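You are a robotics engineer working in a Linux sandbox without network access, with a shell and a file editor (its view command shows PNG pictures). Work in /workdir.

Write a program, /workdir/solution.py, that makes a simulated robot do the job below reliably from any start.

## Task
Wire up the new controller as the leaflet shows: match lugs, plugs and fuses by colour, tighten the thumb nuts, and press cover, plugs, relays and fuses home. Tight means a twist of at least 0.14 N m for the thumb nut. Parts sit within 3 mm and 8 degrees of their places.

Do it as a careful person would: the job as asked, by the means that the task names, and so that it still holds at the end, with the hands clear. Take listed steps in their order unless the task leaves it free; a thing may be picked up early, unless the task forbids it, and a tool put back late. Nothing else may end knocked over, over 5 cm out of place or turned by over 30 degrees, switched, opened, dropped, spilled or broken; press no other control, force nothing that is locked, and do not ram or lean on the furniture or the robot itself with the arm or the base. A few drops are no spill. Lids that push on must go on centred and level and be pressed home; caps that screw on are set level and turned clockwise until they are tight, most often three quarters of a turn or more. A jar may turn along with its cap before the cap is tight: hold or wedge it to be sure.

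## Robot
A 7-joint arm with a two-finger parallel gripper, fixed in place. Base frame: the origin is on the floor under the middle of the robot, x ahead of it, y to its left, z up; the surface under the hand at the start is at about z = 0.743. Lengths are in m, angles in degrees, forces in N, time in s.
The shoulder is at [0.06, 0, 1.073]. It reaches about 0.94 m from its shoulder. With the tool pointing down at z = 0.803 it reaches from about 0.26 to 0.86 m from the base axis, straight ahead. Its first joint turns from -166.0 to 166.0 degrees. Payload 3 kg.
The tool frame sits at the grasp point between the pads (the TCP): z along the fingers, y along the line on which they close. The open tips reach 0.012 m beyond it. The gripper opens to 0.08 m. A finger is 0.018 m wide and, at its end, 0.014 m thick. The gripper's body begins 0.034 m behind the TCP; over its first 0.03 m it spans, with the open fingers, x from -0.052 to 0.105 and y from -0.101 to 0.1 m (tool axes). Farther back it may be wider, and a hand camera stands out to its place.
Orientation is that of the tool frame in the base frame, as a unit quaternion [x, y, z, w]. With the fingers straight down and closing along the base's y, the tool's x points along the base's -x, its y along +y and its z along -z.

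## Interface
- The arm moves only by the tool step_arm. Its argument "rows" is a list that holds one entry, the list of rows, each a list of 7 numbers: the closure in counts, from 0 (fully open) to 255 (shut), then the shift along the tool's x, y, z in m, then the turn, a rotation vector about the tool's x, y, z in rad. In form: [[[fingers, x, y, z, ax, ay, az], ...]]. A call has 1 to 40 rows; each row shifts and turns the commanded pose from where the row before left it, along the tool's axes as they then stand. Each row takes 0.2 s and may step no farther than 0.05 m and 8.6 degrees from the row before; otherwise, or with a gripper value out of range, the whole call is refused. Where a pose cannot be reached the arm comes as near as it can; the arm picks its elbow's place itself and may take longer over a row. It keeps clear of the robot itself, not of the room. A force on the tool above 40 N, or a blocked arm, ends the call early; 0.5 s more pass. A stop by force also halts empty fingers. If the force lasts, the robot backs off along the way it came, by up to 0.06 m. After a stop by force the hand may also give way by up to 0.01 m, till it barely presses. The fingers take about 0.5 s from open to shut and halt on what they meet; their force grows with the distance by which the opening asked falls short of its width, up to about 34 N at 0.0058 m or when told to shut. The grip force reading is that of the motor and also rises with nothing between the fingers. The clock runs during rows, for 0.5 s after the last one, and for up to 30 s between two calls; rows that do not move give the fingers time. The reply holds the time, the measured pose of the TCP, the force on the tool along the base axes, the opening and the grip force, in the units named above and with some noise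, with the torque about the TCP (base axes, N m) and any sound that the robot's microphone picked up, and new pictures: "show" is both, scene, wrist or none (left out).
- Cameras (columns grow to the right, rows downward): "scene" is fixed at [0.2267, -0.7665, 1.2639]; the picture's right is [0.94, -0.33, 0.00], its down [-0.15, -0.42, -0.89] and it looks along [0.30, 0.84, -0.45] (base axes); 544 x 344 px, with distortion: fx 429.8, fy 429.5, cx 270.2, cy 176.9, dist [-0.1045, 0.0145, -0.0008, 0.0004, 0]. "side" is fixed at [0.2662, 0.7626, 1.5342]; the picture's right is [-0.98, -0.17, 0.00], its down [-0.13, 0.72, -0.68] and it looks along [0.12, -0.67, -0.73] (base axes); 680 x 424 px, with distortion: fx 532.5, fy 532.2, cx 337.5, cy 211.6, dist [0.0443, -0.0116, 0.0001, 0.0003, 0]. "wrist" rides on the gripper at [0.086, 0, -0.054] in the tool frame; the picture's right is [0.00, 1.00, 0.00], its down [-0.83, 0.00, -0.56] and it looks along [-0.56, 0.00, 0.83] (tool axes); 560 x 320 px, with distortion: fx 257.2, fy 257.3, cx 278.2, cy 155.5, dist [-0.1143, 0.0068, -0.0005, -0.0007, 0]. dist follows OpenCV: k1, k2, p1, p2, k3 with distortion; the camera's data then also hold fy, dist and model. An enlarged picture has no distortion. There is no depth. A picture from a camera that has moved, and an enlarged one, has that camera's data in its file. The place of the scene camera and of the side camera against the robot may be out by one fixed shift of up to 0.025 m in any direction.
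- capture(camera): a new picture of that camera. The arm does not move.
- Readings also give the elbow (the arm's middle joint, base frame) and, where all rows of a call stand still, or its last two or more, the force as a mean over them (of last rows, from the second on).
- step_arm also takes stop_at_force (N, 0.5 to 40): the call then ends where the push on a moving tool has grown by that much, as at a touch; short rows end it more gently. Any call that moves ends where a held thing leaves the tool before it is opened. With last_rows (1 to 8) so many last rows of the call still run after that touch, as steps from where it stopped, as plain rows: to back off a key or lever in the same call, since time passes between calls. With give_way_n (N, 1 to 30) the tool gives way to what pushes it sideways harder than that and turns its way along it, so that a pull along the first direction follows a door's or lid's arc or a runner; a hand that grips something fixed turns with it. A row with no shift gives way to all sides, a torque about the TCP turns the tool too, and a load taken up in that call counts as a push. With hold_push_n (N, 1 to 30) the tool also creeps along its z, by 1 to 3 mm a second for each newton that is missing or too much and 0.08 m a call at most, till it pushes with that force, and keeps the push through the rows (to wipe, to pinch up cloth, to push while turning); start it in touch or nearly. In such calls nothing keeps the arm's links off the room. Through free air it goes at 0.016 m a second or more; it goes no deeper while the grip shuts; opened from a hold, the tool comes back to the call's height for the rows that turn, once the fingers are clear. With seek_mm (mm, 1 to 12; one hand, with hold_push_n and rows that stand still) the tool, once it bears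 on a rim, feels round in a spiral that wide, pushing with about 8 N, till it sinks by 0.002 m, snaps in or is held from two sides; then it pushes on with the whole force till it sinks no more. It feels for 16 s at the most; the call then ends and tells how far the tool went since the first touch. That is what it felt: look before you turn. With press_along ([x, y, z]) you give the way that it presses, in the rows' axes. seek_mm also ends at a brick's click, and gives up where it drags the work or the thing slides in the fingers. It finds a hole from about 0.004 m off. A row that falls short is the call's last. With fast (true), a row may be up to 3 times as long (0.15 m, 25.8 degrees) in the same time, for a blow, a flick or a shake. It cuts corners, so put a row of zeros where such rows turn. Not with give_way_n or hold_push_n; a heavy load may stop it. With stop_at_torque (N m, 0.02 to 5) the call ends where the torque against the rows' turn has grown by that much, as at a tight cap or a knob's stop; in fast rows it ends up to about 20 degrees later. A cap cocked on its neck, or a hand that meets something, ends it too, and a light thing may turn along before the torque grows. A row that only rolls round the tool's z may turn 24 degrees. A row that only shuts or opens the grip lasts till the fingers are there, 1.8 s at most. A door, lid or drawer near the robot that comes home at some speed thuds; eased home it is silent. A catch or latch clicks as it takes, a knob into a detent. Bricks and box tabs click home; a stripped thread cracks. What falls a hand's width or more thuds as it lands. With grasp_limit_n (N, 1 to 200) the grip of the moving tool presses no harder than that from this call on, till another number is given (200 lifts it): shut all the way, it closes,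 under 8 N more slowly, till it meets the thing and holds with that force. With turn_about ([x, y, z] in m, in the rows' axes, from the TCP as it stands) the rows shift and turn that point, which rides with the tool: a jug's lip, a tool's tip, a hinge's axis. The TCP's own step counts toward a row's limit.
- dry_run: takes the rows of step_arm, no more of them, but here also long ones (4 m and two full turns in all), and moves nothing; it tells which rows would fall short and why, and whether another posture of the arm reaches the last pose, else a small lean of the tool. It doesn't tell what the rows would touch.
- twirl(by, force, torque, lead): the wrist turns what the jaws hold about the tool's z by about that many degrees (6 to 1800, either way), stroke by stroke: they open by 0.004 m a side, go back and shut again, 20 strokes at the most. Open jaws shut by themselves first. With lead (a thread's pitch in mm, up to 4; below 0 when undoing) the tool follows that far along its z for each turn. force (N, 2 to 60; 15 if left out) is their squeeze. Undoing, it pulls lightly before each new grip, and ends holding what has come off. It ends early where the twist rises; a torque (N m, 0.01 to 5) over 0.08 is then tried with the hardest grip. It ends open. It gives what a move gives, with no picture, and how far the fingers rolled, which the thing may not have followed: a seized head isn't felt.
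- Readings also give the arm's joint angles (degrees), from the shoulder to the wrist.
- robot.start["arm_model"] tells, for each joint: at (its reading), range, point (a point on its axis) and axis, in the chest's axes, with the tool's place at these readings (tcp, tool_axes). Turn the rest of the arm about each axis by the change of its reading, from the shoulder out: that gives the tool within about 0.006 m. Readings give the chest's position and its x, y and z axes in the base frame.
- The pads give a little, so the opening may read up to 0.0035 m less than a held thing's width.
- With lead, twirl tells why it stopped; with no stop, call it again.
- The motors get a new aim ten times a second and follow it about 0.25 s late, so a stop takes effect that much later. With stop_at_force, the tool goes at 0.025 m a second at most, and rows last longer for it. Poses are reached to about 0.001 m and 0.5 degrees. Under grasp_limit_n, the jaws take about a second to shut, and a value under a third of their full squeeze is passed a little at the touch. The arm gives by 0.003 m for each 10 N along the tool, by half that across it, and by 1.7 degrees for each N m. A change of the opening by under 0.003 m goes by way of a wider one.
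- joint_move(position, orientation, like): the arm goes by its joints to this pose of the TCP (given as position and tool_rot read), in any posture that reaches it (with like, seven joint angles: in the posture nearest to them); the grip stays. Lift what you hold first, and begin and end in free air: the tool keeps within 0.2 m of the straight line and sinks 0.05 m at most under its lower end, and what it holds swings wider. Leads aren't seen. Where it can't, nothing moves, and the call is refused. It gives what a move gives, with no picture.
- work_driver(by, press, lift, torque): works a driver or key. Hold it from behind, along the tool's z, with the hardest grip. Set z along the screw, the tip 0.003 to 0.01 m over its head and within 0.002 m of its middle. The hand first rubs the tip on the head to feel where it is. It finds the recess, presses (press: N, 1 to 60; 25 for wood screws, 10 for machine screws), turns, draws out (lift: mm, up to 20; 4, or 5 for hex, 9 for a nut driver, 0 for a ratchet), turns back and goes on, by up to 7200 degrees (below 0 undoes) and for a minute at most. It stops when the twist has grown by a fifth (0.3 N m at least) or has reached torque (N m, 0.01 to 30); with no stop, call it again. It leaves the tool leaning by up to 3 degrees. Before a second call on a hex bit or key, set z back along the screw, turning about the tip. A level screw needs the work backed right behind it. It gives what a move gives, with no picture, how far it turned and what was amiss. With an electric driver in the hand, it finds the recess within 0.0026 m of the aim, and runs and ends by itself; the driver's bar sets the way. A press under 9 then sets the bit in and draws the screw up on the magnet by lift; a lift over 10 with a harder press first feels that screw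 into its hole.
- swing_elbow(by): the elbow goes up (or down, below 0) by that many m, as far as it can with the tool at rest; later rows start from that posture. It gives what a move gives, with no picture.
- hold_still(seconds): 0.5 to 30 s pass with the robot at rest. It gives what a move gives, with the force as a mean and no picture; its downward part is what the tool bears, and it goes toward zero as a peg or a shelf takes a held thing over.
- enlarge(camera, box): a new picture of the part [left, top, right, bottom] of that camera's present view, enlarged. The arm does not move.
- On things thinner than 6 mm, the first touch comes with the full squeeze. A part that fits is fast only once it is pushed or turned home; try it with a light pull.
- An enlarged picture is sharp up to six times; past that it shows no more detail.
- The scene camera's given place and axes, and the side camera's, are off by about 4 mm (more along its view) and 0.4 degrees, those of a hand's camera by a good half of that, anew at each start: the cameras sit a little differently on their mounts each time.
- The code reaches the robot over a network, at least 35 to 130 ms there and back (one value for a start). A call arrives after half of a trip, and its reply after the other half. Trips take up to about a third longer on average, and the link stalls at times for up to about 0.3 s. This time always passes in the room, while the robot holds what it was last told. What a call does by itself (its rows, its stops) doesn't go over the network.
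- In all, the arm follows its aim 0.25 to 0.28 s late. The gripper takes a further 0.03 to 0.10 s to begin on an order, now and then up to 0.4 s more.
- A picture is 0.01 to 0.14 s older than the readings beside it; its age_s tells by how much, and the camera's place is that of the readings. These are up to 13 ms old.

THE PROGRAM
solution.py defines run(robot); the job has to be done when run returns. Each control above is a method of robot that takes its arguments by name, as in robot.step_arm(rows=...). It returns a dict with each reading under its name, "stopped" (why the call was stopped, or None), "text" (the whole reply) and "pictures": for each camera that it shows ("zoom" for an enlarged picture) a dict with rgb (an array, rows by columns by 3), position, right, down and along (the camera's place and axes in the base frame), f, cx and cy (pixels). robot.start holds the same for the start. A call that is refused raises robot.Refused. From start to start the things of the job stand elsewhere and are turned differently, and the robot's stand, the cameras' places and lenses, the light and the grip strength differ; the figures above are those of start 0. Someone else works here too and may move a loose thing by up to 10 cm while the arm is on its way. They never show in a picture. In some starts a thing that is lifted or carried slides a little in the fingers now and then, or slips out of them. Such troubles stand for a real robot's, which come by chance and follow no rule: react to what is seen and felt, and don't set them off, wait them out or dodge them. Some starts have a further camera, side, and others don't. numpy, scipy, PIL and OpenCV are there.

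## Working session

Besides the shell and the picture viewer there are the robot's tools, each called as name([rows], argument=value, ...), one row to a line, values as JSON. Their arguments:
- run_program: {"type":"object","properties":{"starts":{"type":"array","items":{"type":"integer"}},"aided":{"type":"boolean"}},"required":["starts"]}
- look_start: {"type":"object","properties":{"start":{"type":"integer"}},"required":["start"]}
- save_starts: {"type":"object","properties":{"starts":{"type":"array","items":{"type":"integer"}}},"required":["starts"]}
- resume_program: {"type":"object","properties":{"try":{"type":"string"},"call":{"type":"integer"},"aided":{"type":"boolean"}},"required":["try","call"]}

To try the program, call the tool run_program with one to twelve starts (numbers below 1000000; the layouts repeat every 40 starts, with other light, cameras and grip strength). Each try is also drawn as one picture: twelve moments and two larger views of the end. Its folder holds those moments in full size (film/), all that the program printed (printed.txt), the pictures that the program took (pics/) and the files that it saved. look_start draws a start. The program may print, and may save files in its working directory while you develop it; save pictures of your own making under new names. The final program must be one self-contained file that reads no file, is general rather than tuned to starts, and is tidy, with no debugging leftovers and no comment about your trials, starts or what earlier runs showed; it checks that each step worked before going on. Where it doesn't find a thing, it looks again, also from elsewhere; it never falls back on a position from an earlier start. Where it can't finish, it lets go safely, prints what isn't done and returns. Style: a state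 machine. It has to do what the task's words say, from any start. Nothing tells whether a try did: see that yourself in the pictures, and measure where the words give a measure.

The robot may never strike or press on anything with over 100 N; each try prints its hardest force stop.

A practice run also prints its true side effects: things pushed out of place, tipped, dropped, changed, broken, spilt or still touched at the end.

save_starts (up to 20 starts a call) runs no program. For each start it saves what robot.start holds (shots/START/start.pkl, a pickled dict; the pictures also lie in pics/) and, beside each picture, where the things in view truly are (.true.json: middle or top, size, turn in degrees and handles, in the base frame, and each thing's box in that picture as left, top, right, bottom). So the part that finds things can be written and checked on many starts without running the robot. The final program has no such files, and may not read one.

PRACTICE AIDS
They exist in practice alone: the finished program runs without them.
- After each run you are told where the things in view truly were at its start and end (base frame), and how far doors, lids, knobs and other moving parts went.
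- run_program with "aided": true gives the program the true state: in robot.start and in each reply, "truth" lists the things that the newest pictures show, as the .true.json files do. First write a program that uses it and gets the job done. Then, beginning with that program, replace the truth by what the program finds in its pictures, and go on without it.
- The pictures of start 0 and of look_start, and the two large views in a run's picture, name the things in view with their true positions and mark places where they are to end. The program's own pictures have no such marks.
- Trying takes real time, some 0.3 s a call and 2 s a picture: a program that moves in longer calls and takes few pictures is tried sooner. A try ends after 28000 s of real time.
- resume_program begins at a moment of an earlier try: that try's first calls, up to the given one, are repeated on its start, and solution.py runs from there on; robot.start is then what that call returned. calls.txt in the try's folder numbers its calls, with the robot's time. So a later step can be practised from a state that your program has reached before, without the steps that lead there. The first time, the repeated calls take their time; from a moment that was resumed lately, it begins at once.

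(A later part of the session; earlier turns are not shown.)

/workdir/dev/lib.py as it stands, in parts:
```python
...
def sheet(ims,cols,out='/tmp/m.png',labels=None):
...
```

run_program(starts=[767094,539339,655362,86999,841580,19261,251604,646408,191573,904032,874846,553396])

```text
start 767094: the program ran to its end; ended at 1591 s after 893 calls; force stops 0; side effects: none; picture: runs/054_start767094/film.png
truly, at the start (base frame, m): red power lug middle [0.363, 0.648, 0.748], turned -43.0 degrees; yellow power lug middle [0.317, 0.628, 0.748], turned -41.0 degrees; green power lug middle [0.31, 0.554, 0.748], turned -40.0 degrees; blue power lug middle [0.266, 0.548, 0.748], turned -43.0 degrees; black power lug middle [0.31, 0.483, 0.748], turned -45.0 degrees; thumb nut middle [0.053, 0.521, 0.75], turned -58.0 degrees; thumb nut middle [0.069, 0.477, 0.75], turned -72.0 degrees; thumb nut middle [0.112, 0.465, 0.75], turned -45.0 degrees; thumb nut middle [0.151, 0.392, 0.75], turned -96.0 degrees; thumb nut middle [0.186, 0.351, 0.75], turned -131.0 degrees; terminal cover middle [0.281, 0.712, 0.752], turned 43.0 degrees; white throttle plug middle [0.588, 0.25, 0.749], turned 39.0 degrees; orange hall plug middle [0.617, 0.283, 0.749], turned 48.0 degrees; purple brake plug middle [0.695, 0.328, 0.749], turned 43.0 degrees; power relay middle [0.106, 0.559, 0.765], turned -45.0 degrees; power relay middle [0.146, 0.518, 0.765], turned -45.0 degrees
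truly, at the end (base frame, m): red power lug middle [0.291, 0.409, 0.761], turned 45.0 degrees; yellow power lug middle [0.319, 0.379, 0.761], turned 47.0 degrees; green power lug middle [0.349, 0.349, 0.761], turned 46.0 degrees; blue power lug middle [0.379, 0.32, 0.761], turned 45.0 degrees; black power lug middle [0.408, 0.289, 0.761], turned 45.0 degrees; thumb nut middle [0.306, 0.366, 0.772], turned -6.0 degrees; thumb nut middle [0.276, 0.395, 0.772], turned -146.0 degrees; thumb nut middle [0.366, 0.306, 0.772], turned 60.0 degrees; thumb nut middle [0.395, 0.276, 0.772], turned -83.0 degrees; thumb nut middle [0.336, 0.336, 0.772], turned 38.0 degrees; terminal cover middle [0.336, 0.336, 0.777], turned -45.0 degrees; white throttle plug middle [0.487, 0.278, 0.759], turned -45.0 degrees; orange hall plug middle [0.514, 0.252, 0.759], turned -44.0 degrees; purple brake plug middle [0.541, 0.224, 0.759], turned -45.0 degrees; power relay middle [0.419, 0.196, 0.774], turned -45.0 degrees; power relay middle [0.459, 0.155, 0.775], turned -45.0 degrees
green fuse: it does not go in
green fuse: it does not go in
The controller is wired up.

start 539339: the program ran to its end; ended at 2382 s after 1341 calls; force stops 1, the hardest at 40 N; side effects: none; picture: runs/054_start539339/film.png
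truly, at the start (base frame, m): red power lug middle [0.297, 0.518, 0.75], turned -37.0 degrees; yellow power lug middle [0.26, 0.564, 0.749], turned -50.0 degrees; green power lug middle [0.32, 0.472, 0.748], turned -139.0 degrees; blue power lug middle [0.293, 0.421, 0.75], turned 47.0 degrees; black power lug middle [0.26, 0.44, 0.748], turned -42.0 degrees; thumb nut middle [0.002, 0.47, 0.75], turned -30.0 degrees; thumb nut middle [0.04, 0.448, 0.75], turned -46.0 degrees; thumb nut middle [0.081, 0.43, 0.75], turned -56.0 degrees; thumb nut middle [0.113, 0.405, 0.75], turned -45.0 degrees; thumb nut middle [0.125, 0.357, 0.75], turned -34.0 degrees; terminal cover middle [0.182, 0.702, 0.752], turned 44.0 degrees; white throttle plug middle [0.559, 0.241, 0.749], turned 37.0 degrees; orange hall plug middle [0.606, 0.249, 0.749], turned 46.0 degrees; purple brake plug middle [0.659, 0.288, 0.749], turned 47.0 degrees; power relay middle [0.092, 0.587, 0.755], turned -29.0 degrees; power relay middle [0.111, 0.483, 0.765], turned -45.0 degrees
truly, at the end (base frame, m): red power lug middle [0.256, 0.373, 0.761], turned 41.0 degrees; yellow power lug middle [0.284, 0.345, 0.761], turned 47.0 degrees; green power lug middle [0.313, 0.314, 0.761], turned 47.0 degrees; blue power lug middle [0.343, 0.284, 0.761], turned 46.0 degrees; black power lug middle [0.373, 0.253, 0.761], turned 42.0 degrees; thumb nut middle [0.241, 0.36, 0.772], turned -104.0 degrees; thumb nut middle [0.301, 0.301, 0.772], turned -7.0 degrees; thumb nut middle [0.36, 0.241, 0.772], turned 62.0 degrees; thumb nut middle [0.33, 0.271, 0.772], turned -80.0 degrees; thumb nut middle [0.271, 0.33, 0.772], turned -52.0 degrees; terminal cover middle [0.301, 0.301, 0.777], turned 135.0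 degrees; white throttle plug middle [0.452, 0.243, 0.758], turned -44.0 degrees; orange hall plug middle [0.479, 0.216, 0.759], turned -45.0 degrees; purple brake plug middle [0.506, 0.189, 0.759], turned -45.0 degrees; power relay middle [0.424, 0.12, 0.774], turned -45.0 degrees; power relay middle [0.384, 0.16, 0.775], turned -45.0 degrees
black lug: the fingers meet something beside it
blue lug: stopped in row 9: the held thing left the tool; the commanded pose is now the measured one
blue lug: stopped in row 21: the force on the tool changed by as much as was asked; the commanded pose now lies on the row's line, as far along as the tool got
blue lug: stopped in row 8: the force on the tool changed by as much as was asked; the commanded pose now lies on the row's line, as far along as the tool got
yellow lug: the red lug is in the way
white plug: the fingers meet something beside it
white plug: the fingers meet something beside it
white plug: there was no room to grip it
relay 1: stopped in row 11: the held thing left the tool; the commanded pose is now the measured one
relay 1: it is not seen at its seat
green fuse: the fingers meet something beside it
green fuse: the fingers meet something beside it
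The controller is wired up.

start 655362: the program ran to its end; ended at 2142 s after 1195 calls; force stops 1, the hardest at 40 N; side effects: none; picture: runs/054_start655362/film.png
truly, at the start (base frame, m): red power lug middle [0.32, 0.511, 0.749], turned -146.0 degrees; yellow power lug middle [0.297, 0.555, 0.748], turned -44.0 degrees; green power lug middle [0.305, 0.466, 0.75], turned 37.0 degrees; blue power lug middle [0.259, 0.481, 0.749], turned -38.0 degrees; black power lug middle [0.247, 0.443, 0.748], turned -45.0 degrees; thumb nut middle [-0.001, 0.486, 0.75], turned 52.0 degrees; thumb nut middle [0.037, 0.455, 0.75], turned -33.0 degrees; thumb nut middle [0.079, 0.423, 0.75], turned -42.0 degrees; thumb nut middle [0.132, 0.379, 0.75], turned 101.0 degrees; thumb nut middle [0.138, 0.298, 0.75], turned 93.0 degrees; terminal cover middle [0.194, 0.646, 0.752], turned 40.0 degrees; white throttle plug middle [0.532, 0.234, 0.749], turned 44.0 degrees; orange hall plug middle [0.599, 0.23, 0.749], turned 52.0 degrees; purple brake plug middle [0.644, 0.292, 0.749], turned 44.0 degrees; power relay middle [0.071, 0.523, 0.765], turned -45.0 degrees; power relay middle [0.111, 0.483, 0.765], turned -45.0 degrees
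truly, at the end (base frame, m): red power lug middle [0.255, 0.374, 0.761], turned 48.0 degrees; yellow power lug middle [0.284, 0.343, 0.761], turned 47.0 degrees; green power lug middle [0.314, 0.315, 0.761], turned 46.0 degrees; blue power lug middle [0.343, 0.284, 0.761], turned 45.0 degrees; black power lug middle [0.374, 0.253, 0.761], turned 41.0 degrees; thumb nut middle [0.33, 0.271, 0.772], turned 171.0 degrees; thumb nut middle [0.301, 0.301, 0.772], turned 84.0 degrees; thumb nut middle [0.36, 0.241, 0.772], turned -130.0 degrees; thumb nut middle [0.271, 0.33, 0.772], turned 42.0 degrees; thumb nut middle [0.241, 0.36, 0.772], turned 24.0 degrees; terminal cover middle [0.301, 0.301, 0.777], turned -45.0 degrees; white throttle plug middle [0.452, 0.243, 0.759], turned -45.0 degrees; orange hall plug middle [0.479, 0.216, 0.759], turned -44.0 degrees; purple brake plug middle [0.506, 0.189, 0.759], turned -45.0 degrees; power relay middle [0.384, 0.161, 0.774], turned -45.0 degrees; power relay middle [0.424, 0.12, 0.774], turned -45.0 degrees
green lug: the red lug is in the way
green lug: the fingers do not hold it as planned
red lug: it is no longer where it was seen
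thumb nut on the blue stud: it is no longer where it was seen
white plug: the fingers meet something beside it
The controller is wired up.

start 86999: the program ran to its end; ended at 1364 s after 791 calls; force stops 0; side effects: none; picture: runs/054_start86999/film.png
truly, at the start (base frame, m): red power lug middle [0.5, 0.621, 0.748], turned -68.0 degrees; yellow power lug middle [0.442, 0.588, 0.748], turned -52.0 degrees; green power lug middle [0.388, 0.546, 0.748], turned -44.0 degrees; blue power lug middle [0.422, 0.477, 0.748], turned -52.0 degrees; black power lug middle [0.386, 0.455, 0.748], turned -47.0 degrees; thumb nut middle [0.15, 0.476, 0.75], turned -46.0 degrees; thumb nut middle [0.196, 0.4, 0.75], turned -39.0 degrees; thumb nut middle [0.255, 0.369, 0.75], turned -34.0 degrees; thumb nut middle [0.276, 0.411, 0.75], turned 170.0 degrees; thumb nut middle [0.281, 0.332, 0.75], turned -77.0 degrees; terminal cover middle [0.334, 0.697, 0.752], turned -162.0 degrees; white throttle plug middle [0.675, 0.227, 0.749], turned 38.0 degrees; orange hall plug middle [0.747, 0.244, 0.749], turned 53.0 degrees; purple brake plug middle [0.761, 0.308, 0.749], turned 50.0 degrees; power relay middle [0.191, 0.521, 0.765], turned 108.0 degrees; power relay middle [0.252, 0.483, 0.765], turned -45.0 degrees
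truly, at the end (base frame, m): red power lug middle [0.395, 0.373, 0.761], turned 46.0 degrees; yellow power lug middle [0.424, 0.344, 0.761], turned 48.0 degrees; green power lug middle [0.455, 0.314, 0.761], turned 46.0 degrees; blue power lug middle [0.485, 0.283, 0.761], turned 40.0 degrees; black power lug middle [0.514, 0.254, 0.761], turned 47.0 degrees; thumb nut middle [0.412, 0.33, 0.772], turned 76.0 degrees; thumb nut middle [0.442, 0.301, 0.772], turned 60.0 degrees; thumb nut middle [0.472, 0.271, 0.772], turned -103.0 degrees; thumb nut middle [0.383, 0.36, 0.772], turned -16.0 degrees; thumb nut middle [0.501, 0.241, 0.772], turned 103.0 degrees; terminal cover middle [0.442, 0.301, 0.777], turned 135.0 degrees; white throttle plug middle [0.593, 0.243, 0.759], turned -45.0 degrees; orange hall plug middle [0.62, 0.216, 0.759], turned -44.0 degrees; purple brake plug middle [0.647, 0.189, 0.759], turned -45.0 degrees; power relay middle [0.565, 0.12, 0.775], turned -45.0 degrees; power relay middle [0.525, 0.16, 0.775], turned -45.0 degrees
The controller is wired up.

start 841580: the program ran to its end; ended at 1662 s after 904 calls; force stops 0; side effects: none; picture: runs/054_start841580/film.png
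truly, at the start (base frame, m): red power lug middle [0.329, 0.583, 0.748], turned 64.0 degrees; yellow power lug middle [0.296, 0.567, 0.748], turned -38.0 degrees; green power lug middle [0.256, 0.543, 0.748], turned -47.0 degrees; blue power lug middle [0.263, 0.486, 0.748], turned -45.0 degrees; black power lug middle [0.229, 0.465, 0.748], turned -47.0 degrees; thumb nut middle [0.009, 0.481, 0.75], turned -42.0 degrees; thumb nut middle [0.04, 0.458, 0.75], turned -57.0 degrees; thumb nut middle [0.06, 0.419, 0.75], turned -45.0 degrees; thumb nut middle [0.105, 0.398, 0.75], turned -23.0 degrees; thumb nut middle [0.127, 0.352, 0.75], turned -32.0 degrees; terminal cover middle [0.257, 0.77, 0.752], turned -157.0 degrees; white throttle plug middle [0.532, 0.223, 0.749], turned 51.0 degrees; orange hall plug middle [0.592, 0.245, 0.749], turned 51.0 degrees; purple brake plug middle [0.632, 0.319, 0.749], turned 44.0 degrees; power relay middle [0.115, 0.576, 0.754], turned -73.0 degrees; power relay middle [0.18, 0.597, 0.76], turned -15.0 degrees
truly, at the end (base frame, m): red power lug middle [0.255, 0.373, 0.761], turned 45.0 degrees; yellow power lug middle [0.284, 0.344, 0.761], turned 47.0 degrees; green power lug middle [0.314, 0.315, 0.761], turned 46.0 degrees; blue power lug middle [0.343, 0.284, 0.761], turned 48.0 degrees; black power lug middle [0.374, 0.255, 0.761], turned 45.0 degrees; thumb nut middle [0.36, 0.241, 0.772], turned 7.0 degrees; thumb nut middle [0.271, 0.33, 0.772], turned 38.0 degrees; thumb nut middle [0.301, 0.301, 0.772], turned 45.0 degrees; thumb nut middle [0.33, 0.271, 0.772], turned 46.0 degrees; thumb nut middle [0.241, 0.36, 0.772], turned -76.0 degrees; terminal cover middle [0.301, 0.301, 0.777], turned 135.0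 degrees; white throttle plug middle [0.452, 0.243, 0.759], turned -44.0 degrees; orange hall plug middle [0.479, 0.216, 0.759], turned -44.0 degrees; purple brake plug middle [0.506, 0.189, 0.759], turned -45.0 degrees; power relay middle [0.385, 0.16, 0.775], turned -45.0 degrees; power relay middle [0.424, 0.12, 0.774], turned -45.0 degrees
relay 2: stopped in row 8: the held thing left the tool; the commanded pose is now the measured one
The controller is wired up.

start 19261: the program ran to its end; ended at 1448 s after 862 calls; force stops 0; side effects: none; picture: runs/054_start19261/film.png
truly, at the start (base frame, m): red power lug middle [0.397, 0.591, 0.748], turned -42.0 degrees; yellow power lug middle [0.35, 0.573, 0.748], turned -47.0 degrees; green power lug middle [0.346, 0.528, 0.748], turned -46.0 degrees; blue power lug middle [0.318, 0.507, 0.748], turned -50.0 degrees; black power lug middle [0.337, 0.432, 0.748], turned -47.0 degrees; thumb nut middle [0.084, 0.488, 0.75], turned -35.0 degrees; thumb nut middle [0.117, 0.46, 0.75], turned -45.0 degrees; thumb nut middle [0.131, 0.405, 0.75], turned -39.0 degrees; thumb nut middle [0.184, 0.347, 0.75], turned -18.0 degrees; thumb nut middle [0.249, 0.297, 0.75], turned -120.0 degrees; terminal cover middle [0.301, 0.678, 0.752], turned 45.0 degrees; white throttle plug middle [0.634, 0.199, 0.749], turned 50.0 degrees; orange hall plug middle [0.676, 0.239, 0.749], turned 38.0 degrees; purple brake plug middle [0.687, 0.29, 0.749], turned 48.0 degrees; power relay middle [0.141, 0.523, 0.765], turned -45.0 degrees; power relay middle [0.182, 0.483, 0.765], turned -45.0 degrees
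truly, at the end (base frame, m): red power lug middle [0.324, 0.374, 0.761], turned 49.0 degrees; yellow power lug middle [0.355, 0.343, 0.761], turned 45.0 degrees; green power lug middle [0.383, 0.314, 0.761], turned 48.0 degrees; blue power lug middle [0.414, 0.284, 0.761], turned 45.0 degrees; black power lug middle [0.443, 0.254, 0.761], turned 46.0 degrees; thumb nut middle [0.431, 0.241, 0.772], turned -21.0 degrees; thumb nut middle [0.401, 0.271, 0.772], turned 55.0 degrees; thumb nut middle [0.342, 0.33, 0.772], turned 26.0 degrees; thumb nut middle [0.371, 0.301, 0.772], turned -82.0 degrees; thumb nut middle [0.312, 0.36, 0.772], turned 65.0 degrees; terminal cover middle [0.371, 0.301, 0.777], turned -45.0 degrees; white throttle plug middle [0.523, 0.243, 0.759], turned -45.0 degrees; orange hall plug middle [0.55, 0.216, 0.759], turned -44.0 degrees; purple brake plug middle [0.576, 0.189, 0.759], turned -45.0 degrees; power relay middle [0.455, 0.161, 0.774], turned -45.0 degrees; power relay middle [0.495, 0.12, 0.775], turned -45.0 degrees
relay 1: the arm fell short of its goal
relay 1: it is not home yet
The controller is wired up.

start 251604: the program ran to its end; ended at 1521 s after 851 calls; force stops 0; side effects: none; picture: runs/054_start251604/film.png
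truly, at the start (base frame, m): red power lug middle [0.432, 0.715, 0.748], turned -66.0 degrees; yellow power lug middle [0.379, 0.678, 0.748], turned -44.0 degrees; green power lug middle [0.359, 0.642, 0.748], turned -49.0 degrees; blue power lug middle [0.357, 0.593, 0.748], turned -45.0 degrees; black power lug middle [0.353, 0.549, 0.748], turned -45.0 degrees; thumb nut middle [0.118, 0.6, 0.75], turned -43.0 degrees; thumb nut middle [0.151, 0.562, 0.75], turned 50.0 degrees; thumb nut middle [0.189, 0.541, 0.75], turned -42.0 degrees; thumb nut middle [0.227, 0.48, 0.75], turned -37.0 degrees; thumb nut middle [0.239, 0.437, 0.75], turned 36.0 degrees; terminal cover middle [0.266, 0.792, 0.752], turned 68.0 degrees; white throttle plug middle [0.643, 0.336, 0.749], turned 42.0 degrees; orange hall plug middle [0.711, 0.355, 0.749], turned 44.0 degrees; purple brake plug middle [0.767, 0.4, 0.749], turned 52.0 degrees; power relay middle [0.107, 0.659, 0.754], turned 3.0 degrees; power relay middle [0.217, 0.589, 0.765], turned -45.0 degrees
truly, at the end (base frame, m): red power lug middle [0.36, 0.479, 0.761], turned 45.0 degrees; yellow power lug middle [0.39, 0.449, 0.761], turned 46.0 degrees; green power lug middle [0.42, 0.42, 0.761], turned 45.0 degrees; blue power lug middle [0.449, 0.39, 0.761], turned 44.0 degrees; black power lug middle [0.479, 0.36, 0.761], turned 43.0 degrees; thumb nut middle [0.436, 0.377, 0.772], turned -85.0 degrees; thumb nut middle [0.347, 0.466, 0.772], turned 170.0 degrees; thumb nut middle [0.407, 0.407, 0.772], turned 143.0 degrees; thumb nut middle [0.377, 0.436, 0.772], turned -151.0 degrees; thumb nut middle [0.466, 0.347, 0.772], turned -146.0 degrees; terminal cover middle [0.407, 0.407, 0.777], turned -45.0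 degrees; white throttle plug middle [0.558, 0.349, 0.759], turned -45.0 degrees; orange hall plug middle [0.585, 0.322, 0.759], turned -45.0 degrees; purple brake plug middle [0.612, 0.295, 0.759], turned -45.0 degrees; power relay middle [0.53, 0.226, 0.774], turned -44.0 degrees; power relay middle [0.49, 0.266, 0.775], turned -45.0 degrees
The controller is wired up.

start 646408: the program ran to its end; ended at 1617 s after 924 calls; force stops 0; side effects: none; picture: runs/054_start646408/film.png
truly, at the start (base frame, m): red power lug middle [0.412, 0.51, 0.748], turned -46.0 degrees; yellow power lug middle [0.409, 0.451, 0.748], turned -40.0 degrees; green power lug middle [0.37, 0.43, 0.748], turned -41.0 degrees; blue power lug middle [0.365, 0.372, 0.748], turned -50.0 degrees; black power lug middle [0.353, 0.337, 0.748], turned -45.0 degrees; thumb nut middle [0.123, 0.39, 0.75], turned -40.0 degrees; thumb nut middle [0.154, 0.356, 0.75], turned -41.0 degrees; thumb nut middle [0.224, 0.241, 0.75], turned -43.0 degrees; thumb nut middle [0.171, 0.301, 0.75], turned -54.0 degrees; thumb nut middle [0.247, 0.272, 0.75], turned 135.0 degrees; terminal cover middle [0.315, 0.558, 0.752], turned 41.0 degrees; white throttle plug middle [0.659, 0.138, 0.749], turned 51.0 degrees; orange hall plug middle [0.709, 0.151, 0.749], turned 51.0 degrees; purple brake plug middle [0.759, 0.174, 0.749], turned 49.0 degrees; power relay middle [0.177, 0.417, 0.765], turned -45.0 degrees; power relay middle [0.217, 0.377, 0.765], turned -45.0 degrees
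truly, at the end (base frame, m): red power lug middle [0.361, 0.268, 0.761], turned 47.0 degrees; yellow power lug middle [0.39, 0.237, 0.761], turned 46.0 degrees; green power lug middle [0.419, 0.208, 0.761], turned 46.0 degrees; blue power lug middle [0.448, 0.179, 0.761], turned 48.0 degrees; black power lug middle [0.48, 0.147, 0.761], turned 42.0 degrees; thumb nut middle [0.407, 0.194, 0.772], turned 12.0 degrees; thumb nut middle [0.377, 0.224, 0.772], turned 37.0 degrees; thumb nut middle [0.466, 0.135, 0.772], turned 1.0 degrees; thumb nut middle [0.436, 0.165, 0.772], turned -109.0 degrees; thumb nut middle [0.347, 0.254, 0.772], turned -44.0 degrees; terminal cover middle [0.407, 0.194, 0.777], turned -45.0 degrees; white throttle plug middle [0.558, 0.137, 0.759], turned -45.0 degrees; orange hall plug middle [0.585, 0.11, 0.759], turned -45.0 degrees; purple brake plug middle [0.612, 0.083, 0.759], turned -45.0 degrees; power relay middle [0.49, 0.054, 0.775], turned -45.0 degrees; power relay middle [0.53, 0.014, 0.775], turned -45.0 degrees
white plug: the fingers meet something beside it
white plug: the fingers meet something beside it
white plug: there was no room to grip it
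The controller is wired up.

start 191573: the program ran to its end; ended at 1464 s after 849 calls; force stops 1, the hardest at 40 N; side effects: none; picture: runs/054_start191573/film.png
truly, at the start (base frame, m): red power lug middle [0.477, 0.432, 0.749], turned -91.0 degrees; yellow power lug middle [0.416, 0.504, 0.748], turned -42.0 degrees; green power lug middle [0.423, 0.446, 0.748], turned -44.0 degrees; blue power lug middle [0.413, 0.406, 0.748], turned -47.0 degrees; black power lug middle [0.392, 0.375, 0.748], turned -46.0 degrees; thumb nut middle [0.153, 0.415, 0.75], turned -47.0 degrees; thumb nut middle [0.211, 0.379, 0.75], turned -41.0 degrees; thumb nut middle [0.201, 0.318, 0.75], turned -11.0 degrees; thumb nut middle [0.256, 0.313, 0.75], turned 127.0 degrees; thumb nut middle [0.26, 0.254, 0.75], turned -162.0 degrees; terminal cover middle [0.322, 0.578, 0.752], turned -148.0 degrees; white throttle plug middle [0.679, 0.167, 0.749], turned 42.0 degrees; orange hall plug middle [0.741, 0.178, 0.749], turned 47.0 degrees; purple brake plug middle [0.797, 0.218, 0.749], turned 50.0 degrees; power relay middle [0.212, 0.453, 0.765], turned -45.0 degrees; power relay middle [0.252, 0.412, 0.765], turned -45.0 degrees
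truly, at the end (base frame, m): red power lug middle [0.396, 0.303, 0.761], turned 47.0 degrees; yellow power lug middle [0.425, 0.273, 0.761], turned 46.0 degrees; green power lug middle [0.456, 0.242, 0.761], turned 41.0 degrees; blue power lug middle [0.485, 0.213, 0.761], turned 44.0 degrees; black power lug middle [0.514, 0.183, 0.761], turned 45.0 degrees; thumb nut middle [0.412, 0.26, 0.772], turned -108.0 degrees; thumb nut middle [0.383, 0.289, 0.772], turned 59.0 degrees; thumb nut middle [0.442, 0.23, 0.772], turned 159.0 degrees; thumb nut middle [0.472, 0.2, 0.772], turned -73.0 degrees; thumb nut middle [0.501, 0.17, 0.772], turned 135.0 degrees; terminal cover middle [0.442, 0.23, 0.777], turned -45.0 degrees; white throttle plug middle [0.594, 0.172, 0.759], turned -45.0 degrees; orange hall plug middle [0.62, 0.145, 0.759], turned -45.0 degrees; purple brake plug middle [0.647, 0.118, 0.759], turned -45.0 degrees; power relay middle [0.525, 0.089, 0.775], turned -45.0 degrees; power relay middle [0.565, 0.049, 0.775], turned -45.0 degrees
green lug: the red lug is in the way
red lug: it would tangle with the wire on top of it, so it stays
green fuse: stopped in row 2: the force on the tool passed its limit at 40 N (the readings are from after the stop); the commanded pose is now the measured one
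The controller is wired up.

start 904032: the program ran to its end; ended at 1669 s after 954 calls; force stops 0; side effects: none; picture: runs/054_start904032/film.png
truly, at the start (base frame, m): red power lug middle [0.702, 0.101, 0.748], turned -86.0 degrees; yellow power lug middle [0.657, 0.114, 0.748], turned -91.0 degrees; green power lug middle [0.622, 0.079, 0.748], turned -92.0 degrees; blue power lug middle [0.581, 0.074, 0.748], turned -93.0 degrees; black power lug middle [0.542, 0.028, 0.748], turned -88.0 degrees; thumb nut middle [0.405, 0.206, 0.75], turned -89.0 degrees; thumb nut middle [0.367, 0.209, 0.75], turned 173.0 degrees; thumb nut middle [0.363, 0.163, 0.75], turned -80.0 degrees; thumb nut middle [0.388, 0.063, 0.75], turned 177.0 degrees; thumb nut middle [0.377, -0.037, 0.75], turned 51.0 degrees; terminal cover middle [0.662, 0.218, 0.752], turned 4.0 degrees; white throttle plug middle [0.614, -0.315, 0.749], turned -4.0 degrees; orange hall plug middle [0.657, -0.32, 0.749], turned -6.0 degrees; purple brake plug middle [0.732, -0.351, 0.749], turned -1.0 degrees; power relay middle [0.486, 0.29, 0.754], turned 39.0 degrees; power relay middle [0.47, 0.163, 0.765], turned -90.0 degrees
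truly, at the end (base frame, m): red power lug middle [0.493, -0.016, 0.761], turned 0.0 degrees; yellow power lug middle [0.493, -0.058, 0.761], turned 1.0 degrees; green power lug middle [0.493, -0.1, 0.761], turned -1.0 degrees; blue power lug middle [0.493, -0.142, 0.761], turned 1.0 degrees; black power lug middle [0.493, -0.183, 0.761], turned 3.0 degrees; thumb nut middle [0.475, -0.184, 0.772], turned -2.0 degrees; thumb nut middle [0.475, -0.1, 0.772], turned -72.0 degrees; thumb nut middle [0.475, -0.142, 0.772], turned -136.0 degrees; thumb nut middle [0.475, -0.016, 0.772], turned 132.0 degrees; thumb nut middle [0.475, -0.058, 0.772], turned 9.0 degrees; terminal cover middle [0.475, -0.1, 0.777], turned -90.0 degrees; white throttle plug middle [0.542, -0.248, 0.759], turned -88.0 degrees; orange hall plug middle [0.541, -0.286, 0.759], turned -90.0 degrees; purple brake plug middle [0.541, -0.324, 0.759], turned -90.0 degrees; power relay middle [0.435, -0.314, 0.775], turned -89.0 degrees; power relay middle [0.435, -0.258, 0.775], turned -90.0 degrees
thumb nut on the black stud: stopped in row 9: the held thing left the tool; the commanded pose is now the measured one
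The controller is wired up.

start 874846: the program ran to its end; ended at 1520 s after 899 calls; force stops 0; side effects: none; picture: runs/054_start874846/film.png
truly, at the start (base frame, m): red power lug middle [0.496, 0.533, 0.748], turned 59.0 degrees; yellow power lug middle [0.402, 0.543, 0.748], turned -49.0 degrees; green power lug middle [0.4, 0.49, 0.748], turned -39.0 degrees; blue power lug middle [0.347, 0.46, 0.748], turned -41.0 degrees; black power lug middle [0.385, 0.389, 0.748], turned -52.0 degrees; thumb nut middle [0.124, 0.454, 0.75], turned -49.0 degrees; thumb nut middle [0.103, 0.415, 0.75], turned 66.0 degrees; thumb nut middle [0.195, 0.392, 0.75], turned 76.0 degrees; thumb nut middle [0.176, 0.34, 0.75], turned 86.0 degrees; thumb nut middle [0.227, 0.326, 0.75], turned -94.0 degrees; terminal cover middle [0.287, 0.634, 0.752], turned -143.0 degrees; white throttle plug middle [0.657, 0.184, 0.749], turned 50.0 degrees; orange hall plug middle [0.703, 0.197, 0.749], turned 41.0 degrees; purple brake plug middle [0.744, 0.281, 0.749], turned 50.0 degrees; power relay middle [0.177, 0.488, 0.765], turned -45.0 degrees; power relay middle [0.217, 0.448, 0.765], turned -45.0 degrees
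truly, at the end (base frame, m): red power lug middle [0.362, 0.338, 0.761], turned 45.0 degrees; yellow power lug middle [0.39, 0.308, 0.761], turned 46.0 degrees; green power lug middle [0.419, 0.278, 0.761], turned 45.0 degrees; blue power lug middle [0.449, 0.249, 0.761], turned 49.0 degrees; black power lug middle [0.479, 0.219, 0.761], turned 45.0 degrees; thumb nut middle [0.436, 0.235, 0.772], turned 127.0 degrees; thumb nut middle [0.347, 0.325, 0.772], turned 136.0 degrees; thumb nut middle [0.466, 0.206, 0.772], turned -110.0 degrees; thumb nut middle [0.377, 0.295, 0.772], turned 103.0 degrees; thumb nut middle [0.407, 0.265, 0.772], turned -124.0 degrees; terminal cover middle [0.407, 0.265, 0.777], turned -45.0 degrees; white throttle plug middle [0.558, 0.208, 0.759], turned -45.0 degrees; orange hall plug middle [0.585, 0.181, 0.759], turned -44.0 degrees; purple brake plug middle [0.612, 0.154, 0.759], turned -44.0 degrees; power relay middle [0.49, 0.125, 0.775], turned -45.0 degrees; power relay middle [0.53, 0.084, 0.775], turned -45.0 degrees
green fuse: stopped in row 3: the held thing left the tool; the commanded pose is now the measured one
The controller is wired up.

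start 553396: the program ran to its end; ended at 1561 s after 886 calls; force stops 0; side effects: none; picture: runs/054_start553396/film.png
truly, at the start (base frame, m): red power lug middle [0.402, 0.611, 0.748], turned 102.0 degrees; yellow power lug middle [0.345, 0.642, 0.748], turned -45.0 degrees; green power lug middle [0.337, 0.598, 0.748], turned -50.0 degrees; blue power lug middle [0.297, 0.586, 0.749], turned -39.0 degrees; black power lug middle [0.339, 0.52, 0.748], turned -48.0 degrees; thumb nut middle [0.077, 0.573, 0.75], turned -18.0 degrees; thumb nut middle [0.098, 0.528, 0.75], turned -66.0 degrees; thumb nut middle [0.209, 0.464, 0.75], turned -55.0 degrees; thumb nut middle [0.159, 0.479, 0.75], turned 111.0 degrees; thumb nut middle [0.202, 0.397, 0.75], turned -167.0 degrees; terminal cover middle [0.241, 0.74, 0.752], turned -164.0 degrees; white throttle plug middle [0.643, 0.283, 0.749], turned 37.0 degrees; orange hall plug middle [0.658, 0.344, 0.749], turned 42.0 degrees; purple brake plug middle [0.726, 0.36, 0.749], turned 37.0 degrees; power relay middle [0.141, 0.594, 0.765], turned -45.0 degrees; power relay middle [0.182, 0.554, 0.765], turned -45.0 degrees
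truly, at the end (base frame, m): red power lug middle [0.326, 0.445, 0.761], turned 47.0 degrees; yellow power lug middle [0.354, 0.414, 0.761], turned 47.0 degrees; green power lug middle [0.383, 0.385, 0.761], turned 49.0 degrees; blue power lug middle [0.414, 0.355, 0.761], turned 45.0 degrees; black power lug middle [0.443, 0.325, 0.761], turned 45.0 degrees; thumb nut middle [0.371, 0.371, 0.772], turned 33.0 degrees; thumb nut middle [0.342, 0.401, 0.772], turned -117.0 degrees; thumb nut middle [0.431, 0.312, 0.772], turned 132.0 degrees; thumb nut middle [0.401, 0.342, 0.772], turned 5.0 degrees; terminal cover middle [0.371, 0.371, 0.777], turned -45.0 degrees; white throttle plug middle [0.523, 0.314, 0.759], turned -44.0 degrees; orange hall plug middle [0.549, 0.287, 0.759], turned -44.0 degrees; purple brake plug middle [0.576, 0.26, 0.759], turned -45.0 degrees; power relay middle [0.454, 0.231, 0.775], turned -45.0 degrees; power relay middle [0.494, 0.19, 0.775], turned -45.0 degrees; large orange fuse middle [0.534, 0.152, 0.766], turned -45.0 degrees
The controller is wired up.
```

```bash
cd /workdir && ls runs | grep 054 && ls runs/054_start767094 runs/054_start767094/film && ls runs/054_start767094/pics | tail -12 && tail -15 runs/054_start767094/calls.txt
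```

```text
054_start191573
054_start19261
054_start251604
054_start539339
054_start553396
054_start646408
054_start655362
054_start767094
054_start841580
054_start86999
054_start874846
054_start904032
runs/054_start767094:
calls.txt
film
film.png
pics
printed.txt
solution.py

runs/054_start767094/film:
00_0s.png
01_46s.png
02_114s.png
03_180s.png
04_257s.png
05_398s.png
06_546s.png
07_842s.png
08_989s.png
09_1159s.png
10_1426s.png
11_1591s.png
937_zoom.json
937_zoom.png
939_zoom.json
939_zoom.png
942_zoom.json
942_zoom.png
944_zoom.json
944_zoom.png
946_zoom.json
946_zoom.png
948_zoom.json
948_zoom.png
879 1579.7 s step_arm
880 1579.8 s enlarge
881 1581.2 s step_arm
882 1581.3 s enlarge
883 1582.4 s step_arm
884 1582.4 s enlarge
885 1583.5 s step_arm
886 1583.6 s enlarge
887 1585.2 s step_arm
888 1585.3 s enlarge
889 1586.2 s step_arm
890 1587.3 s step_arm
891 1588.1 s step_arm
892 1589.6 s step_arm
893 1591.0 s step_arm
```

View /workdir/runs/054_start767094/film.png

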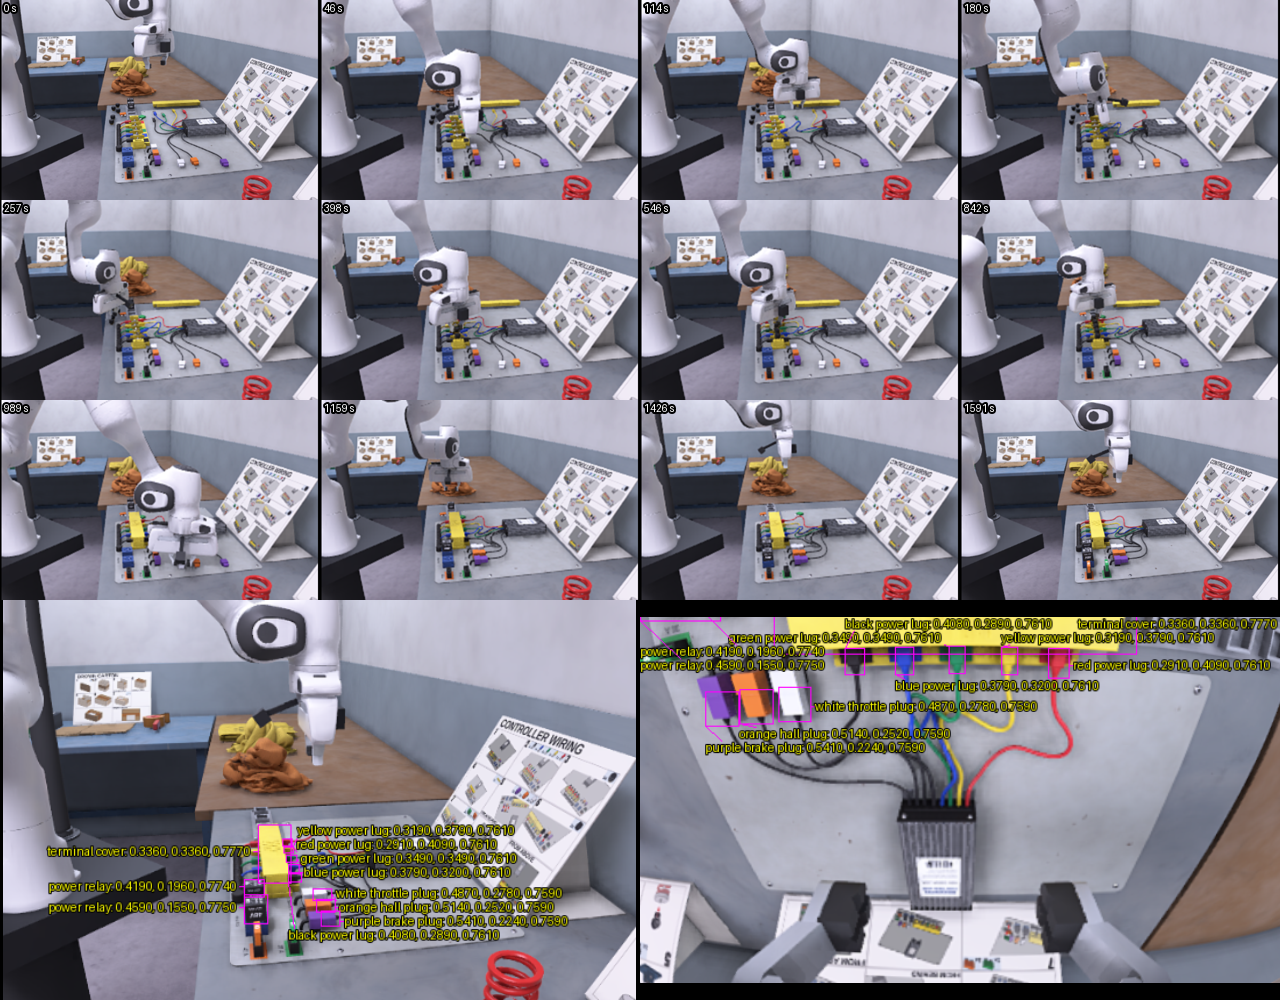

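```bash
cd /workdir && python -c "
from PIL import Image
im=Image.open('runs/054_start767094/film.png');print(im.size)
im=Image.open('runs/054_start767094/film/11_1591s.png');print(im.size)
im=Image.open('runs/054_start767094/pics/948_zoom.png');print(im.size)
"; cat dev/lib.py | head -60; cat runs/054_start767094/printed.txt
```

```text
(1280, 1000)
(640, 400)
(560, 318)
import glob,json,sys,os
for f in sorted(glob.glob('/workdir/src/*.py')):
    exec(compile(open(f).read(),f,'exec'))
def load(f,mount,screens=()):
    j=json.load(open(f[:-3]+'json')); j['rgb']=cv2.imread(f)[:,:,::-1]
    v=View(j,mount,screens); v.name=f; return v
def draw(view,items,sc=2,rot=True,screens=()):
    im=cv2.resize(np.clip(view.rgb[:,:,::-1],0,255).astype(np.uint8),None,fx=sc,fy=sc,interpolation=cv2.INTER_CUBIC)
    for k,(shape,pose) in enumerate(items):
        i=shape.visible(view,pose,screens)
        for p in view.project(apply(pose,shape.points[i])):
            q=(p+0.5)*sc-0.5
            cv2.circle(im,(int(q[0]*16),int(q[1]*16)),14,[(0,255,0),(255,255,0),(255,0,255)][k%3],-1,cv2.LINE_AA,4)
    return im[::-1,::-1].copy() if rot else im
def sheet(ims,cols,out='/tmp/m.png',labels=None):
    h=max(i.shape[0] for i in ims);w=max(i.shape[1] for i in ims)
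    M=np.zeros(((len(ims)+cols-1)//cols*h,cols*w,3),np.uint8)
    for k,i in enumerate(ims):
        if i.ndim==2: i=cv2.cvtColor(i,cv2.COLOR_GRAY2BGR)
        i=np.ascontiguousarray(i)
        if labels:
            cv2.putText(i,str(labels[k]),(2,13),0,0.45,(0,0,0),3);cv2.putText(i,str(labels[k]),(2,13),0,0.45,(0,255,255),1)
        M[k//cols*h:k//cols*h+i.shape[0],k%cols*w:k%cols*w+i.shape[1]]=i
    cv2.imwrite(out,M)
import pickle
np.set_printoptions(suppress=True,precision=2,linewidth=170)
def rundir(n): return sorted(glob.glob(f'/workdir/runs/{int(n):03d}_*'))[0]
def readlog(d):
    if not isinstance(d,str) or d.isdigit(): d=rundir(d)
    L=[]
    with open(d+'/log.pkl','rb') as f:
        while True:
            try: L.append(pickle.load(f))
            except Exception: break
    return L
def logviews(d,last=True):
    L=readlog(d); m=Mount(); m.__dict__.update([e for e in L if 'mount' in e][-1]['mount']); out=[]
    for e in L:
        if e['kind']=='view':
            G=e['given']
            v=View(dict(rgb=cv2.imdecode(np.frombuffer(e['png'],np.uint8),1)[:,:,::-1],f=e['f'],cx=e['centre'][0],cy=e['centre'][1],position=G[:3,3]/1000,right=G[:3,0],along=G[:3,2]),m,hand_shapes(m.to_work@inverse(e['mount']['to_work'])@e['pose'],e['width']))
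            v.e=e; out.append(v)
    return out
def bgr(v,sc=1,rot=True):
    im=v.rgb[:,:,::-1].astype(np.uint8)
    if sc!=1: im=cv2.resize(im,None,fx=sc,fy=sc,interpolation=cv2.INTER_AREA if sc<1 else cv2.INTER_CUBIC)
    return im[::-1,::-1].copy() if rot else im.copy()
def crop(v,items,point,mm=(70,45),width=480,screens=()):
    sc=width/(mm[0]*v.pixels_per_mm(point)); im=draw(v,items,sc,rot=False,screens=screens)
    return cv2.getRectSubPix(im,(width,int(width*mm[1]/mm[0])),tuple(map(float,v.project(np.array(point,float))*sc)))[::-1,::-1].copy()
green fuse: it does not go in
green fuse: it does not go in
The controller is wired up.
```

```bash
cd /workdir && grep -n "def final_check" -A45 src/60_job.py; cat > dev/fuses.py <<'E'
import sys,glob,cv2,numpy as np
sys.path.insert(0,'/workdir/dev')
from lib import sheet
n=sys.argv[1]
ims=[];lab=[]
for d in sorted(glob.glob(f'/workdir/runs/{n}_start*')):
    p=sorted(glob.glob(d+'/pics/*_zoom.png'),key=lambda f:int(f.split('/')[-1].split('_')[0]))
    for f in p[-2:]:
        im=cv2.imread(f)[::-1,::-1]
        ims.append(cv2.resize(im,(400,228),interpolation=cv2.INTER_AREA));lab.append(d.split('start')[1]+' '+f.split('/')[-1][:-9])
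sheet(ims,4,labels=lab)
E
python dev/fuses.py 054
```

```text
242:    def final_check(self):
243-        return self.finish if self.all_home(self.pressed_in[::-1]) else self.next_part
244-
245-    def finish(self):
246-        with contextlib.suppress(Setback, self.arm.robot.Refused):
247-            if self.part:
248-                self.let_go_safely()
249-                self.arm.travel(hand_pose((80, 0, 220), 0))
250-        left = [part.name for part in self.parts if not part.done]
251-        print("Not done: " + ", ".join(left) + "." if left else "The controller is wired up.")
252-        return None
253-
254-    # ---- helpers
255-
256-    def turn_to(self, part, aside=False):
257-        """Makes this the part that the states work on. `aside`: it is only to be moved out of the way."""
258-        self.part, self.aside, self.candidates = part, aside, self.look_around(part)
259-        installed = [other for other in self.parts if other.done and other is not part]
260-        self.terrain.furnish(installed, part.lost_at)
261-        self.arm.scenery = [(BOARD, np.eye(4)), (TRAY, np.eye(4))]
262-        self.arm.scenery += [(other.shape, other.seat) for other in installed if not isinstance(other, Lug)]
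263-
264-    def set_aside(self, other):
265-        print(f"{self.part.name}: the {other.name} is in the way")
266-        other.times_in_the_way += 1
267-        self.turn_to(other, aside=True)
268-        return self.search
269-
270-    def loose_parts(self):
271-        return [other for other in self.parts if other is not self.part and not other.done]
272-
273-    def movable_parts(self):
274-        return [other for other in self.loose_parts()
275-                if other.stances and other.times_in_the_way < 2 + min(other.setbacks, 3)]
276-
277-    def neighbour(self, pose, view, nearest, farthest):
278-        """Another loose part that the view shows at such a distance from this one at that pose, or None."""
279-        for other in self.movable_parts():
280-            for rough, score in sightings(other, view, self.terrain):
281-                is_near = nearest < self.part.shape.depth(apply(inverse(pose), [other.middle(rough)]))[0] < farthest
282-                if score > 0.5 and is_near and other.identify(self.arm, self.terrain, rough, view)[0] is not None:
283-                    other.last_seen = rough[:3, 3]
284-                    return other
285-        return None
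286-
287-    def look_around(self, part):
```

View /tmp/m.png

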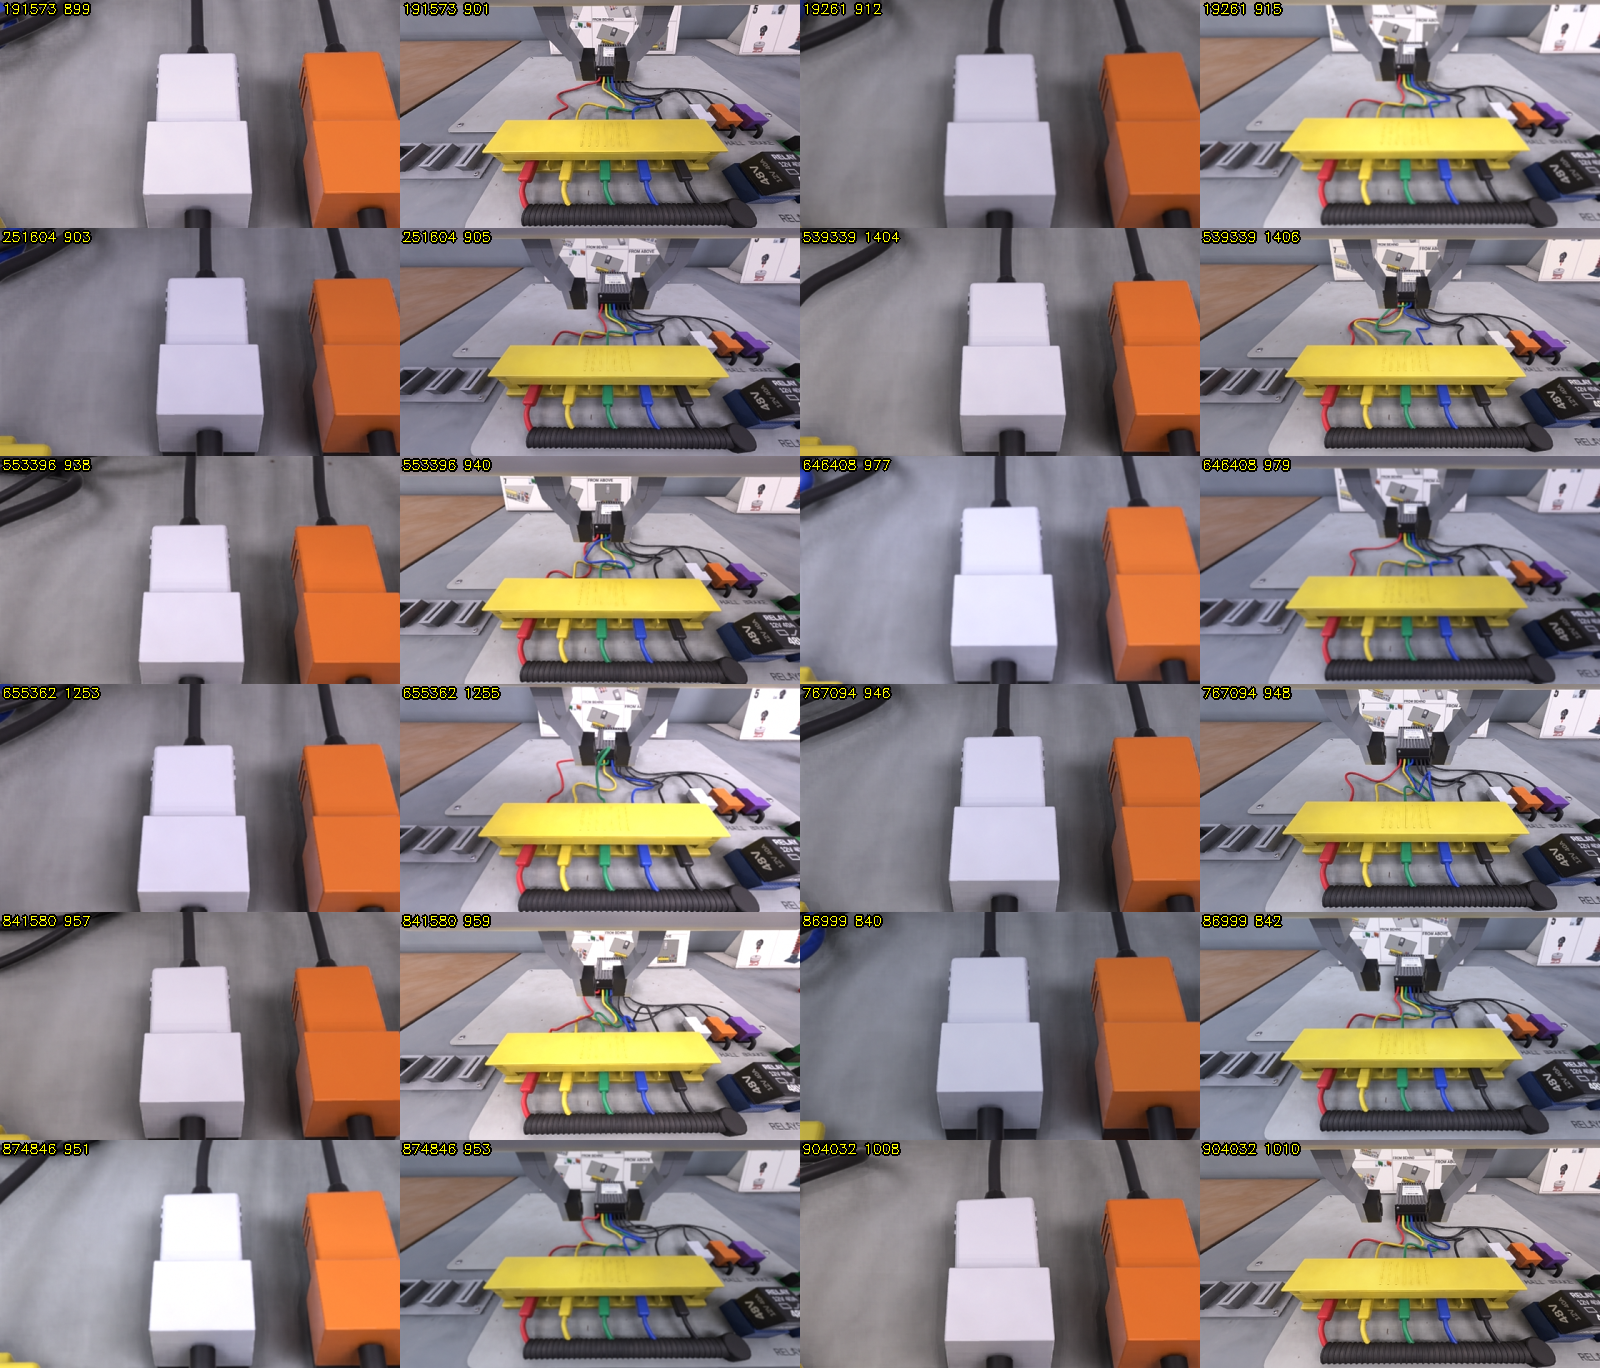

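```bash
cd /workdir && sed -i 's/p\[-2:\]/p[-8:-6]/' dev/fuses.py && python dev/fuses.py 054
```

```text
(no output)
```

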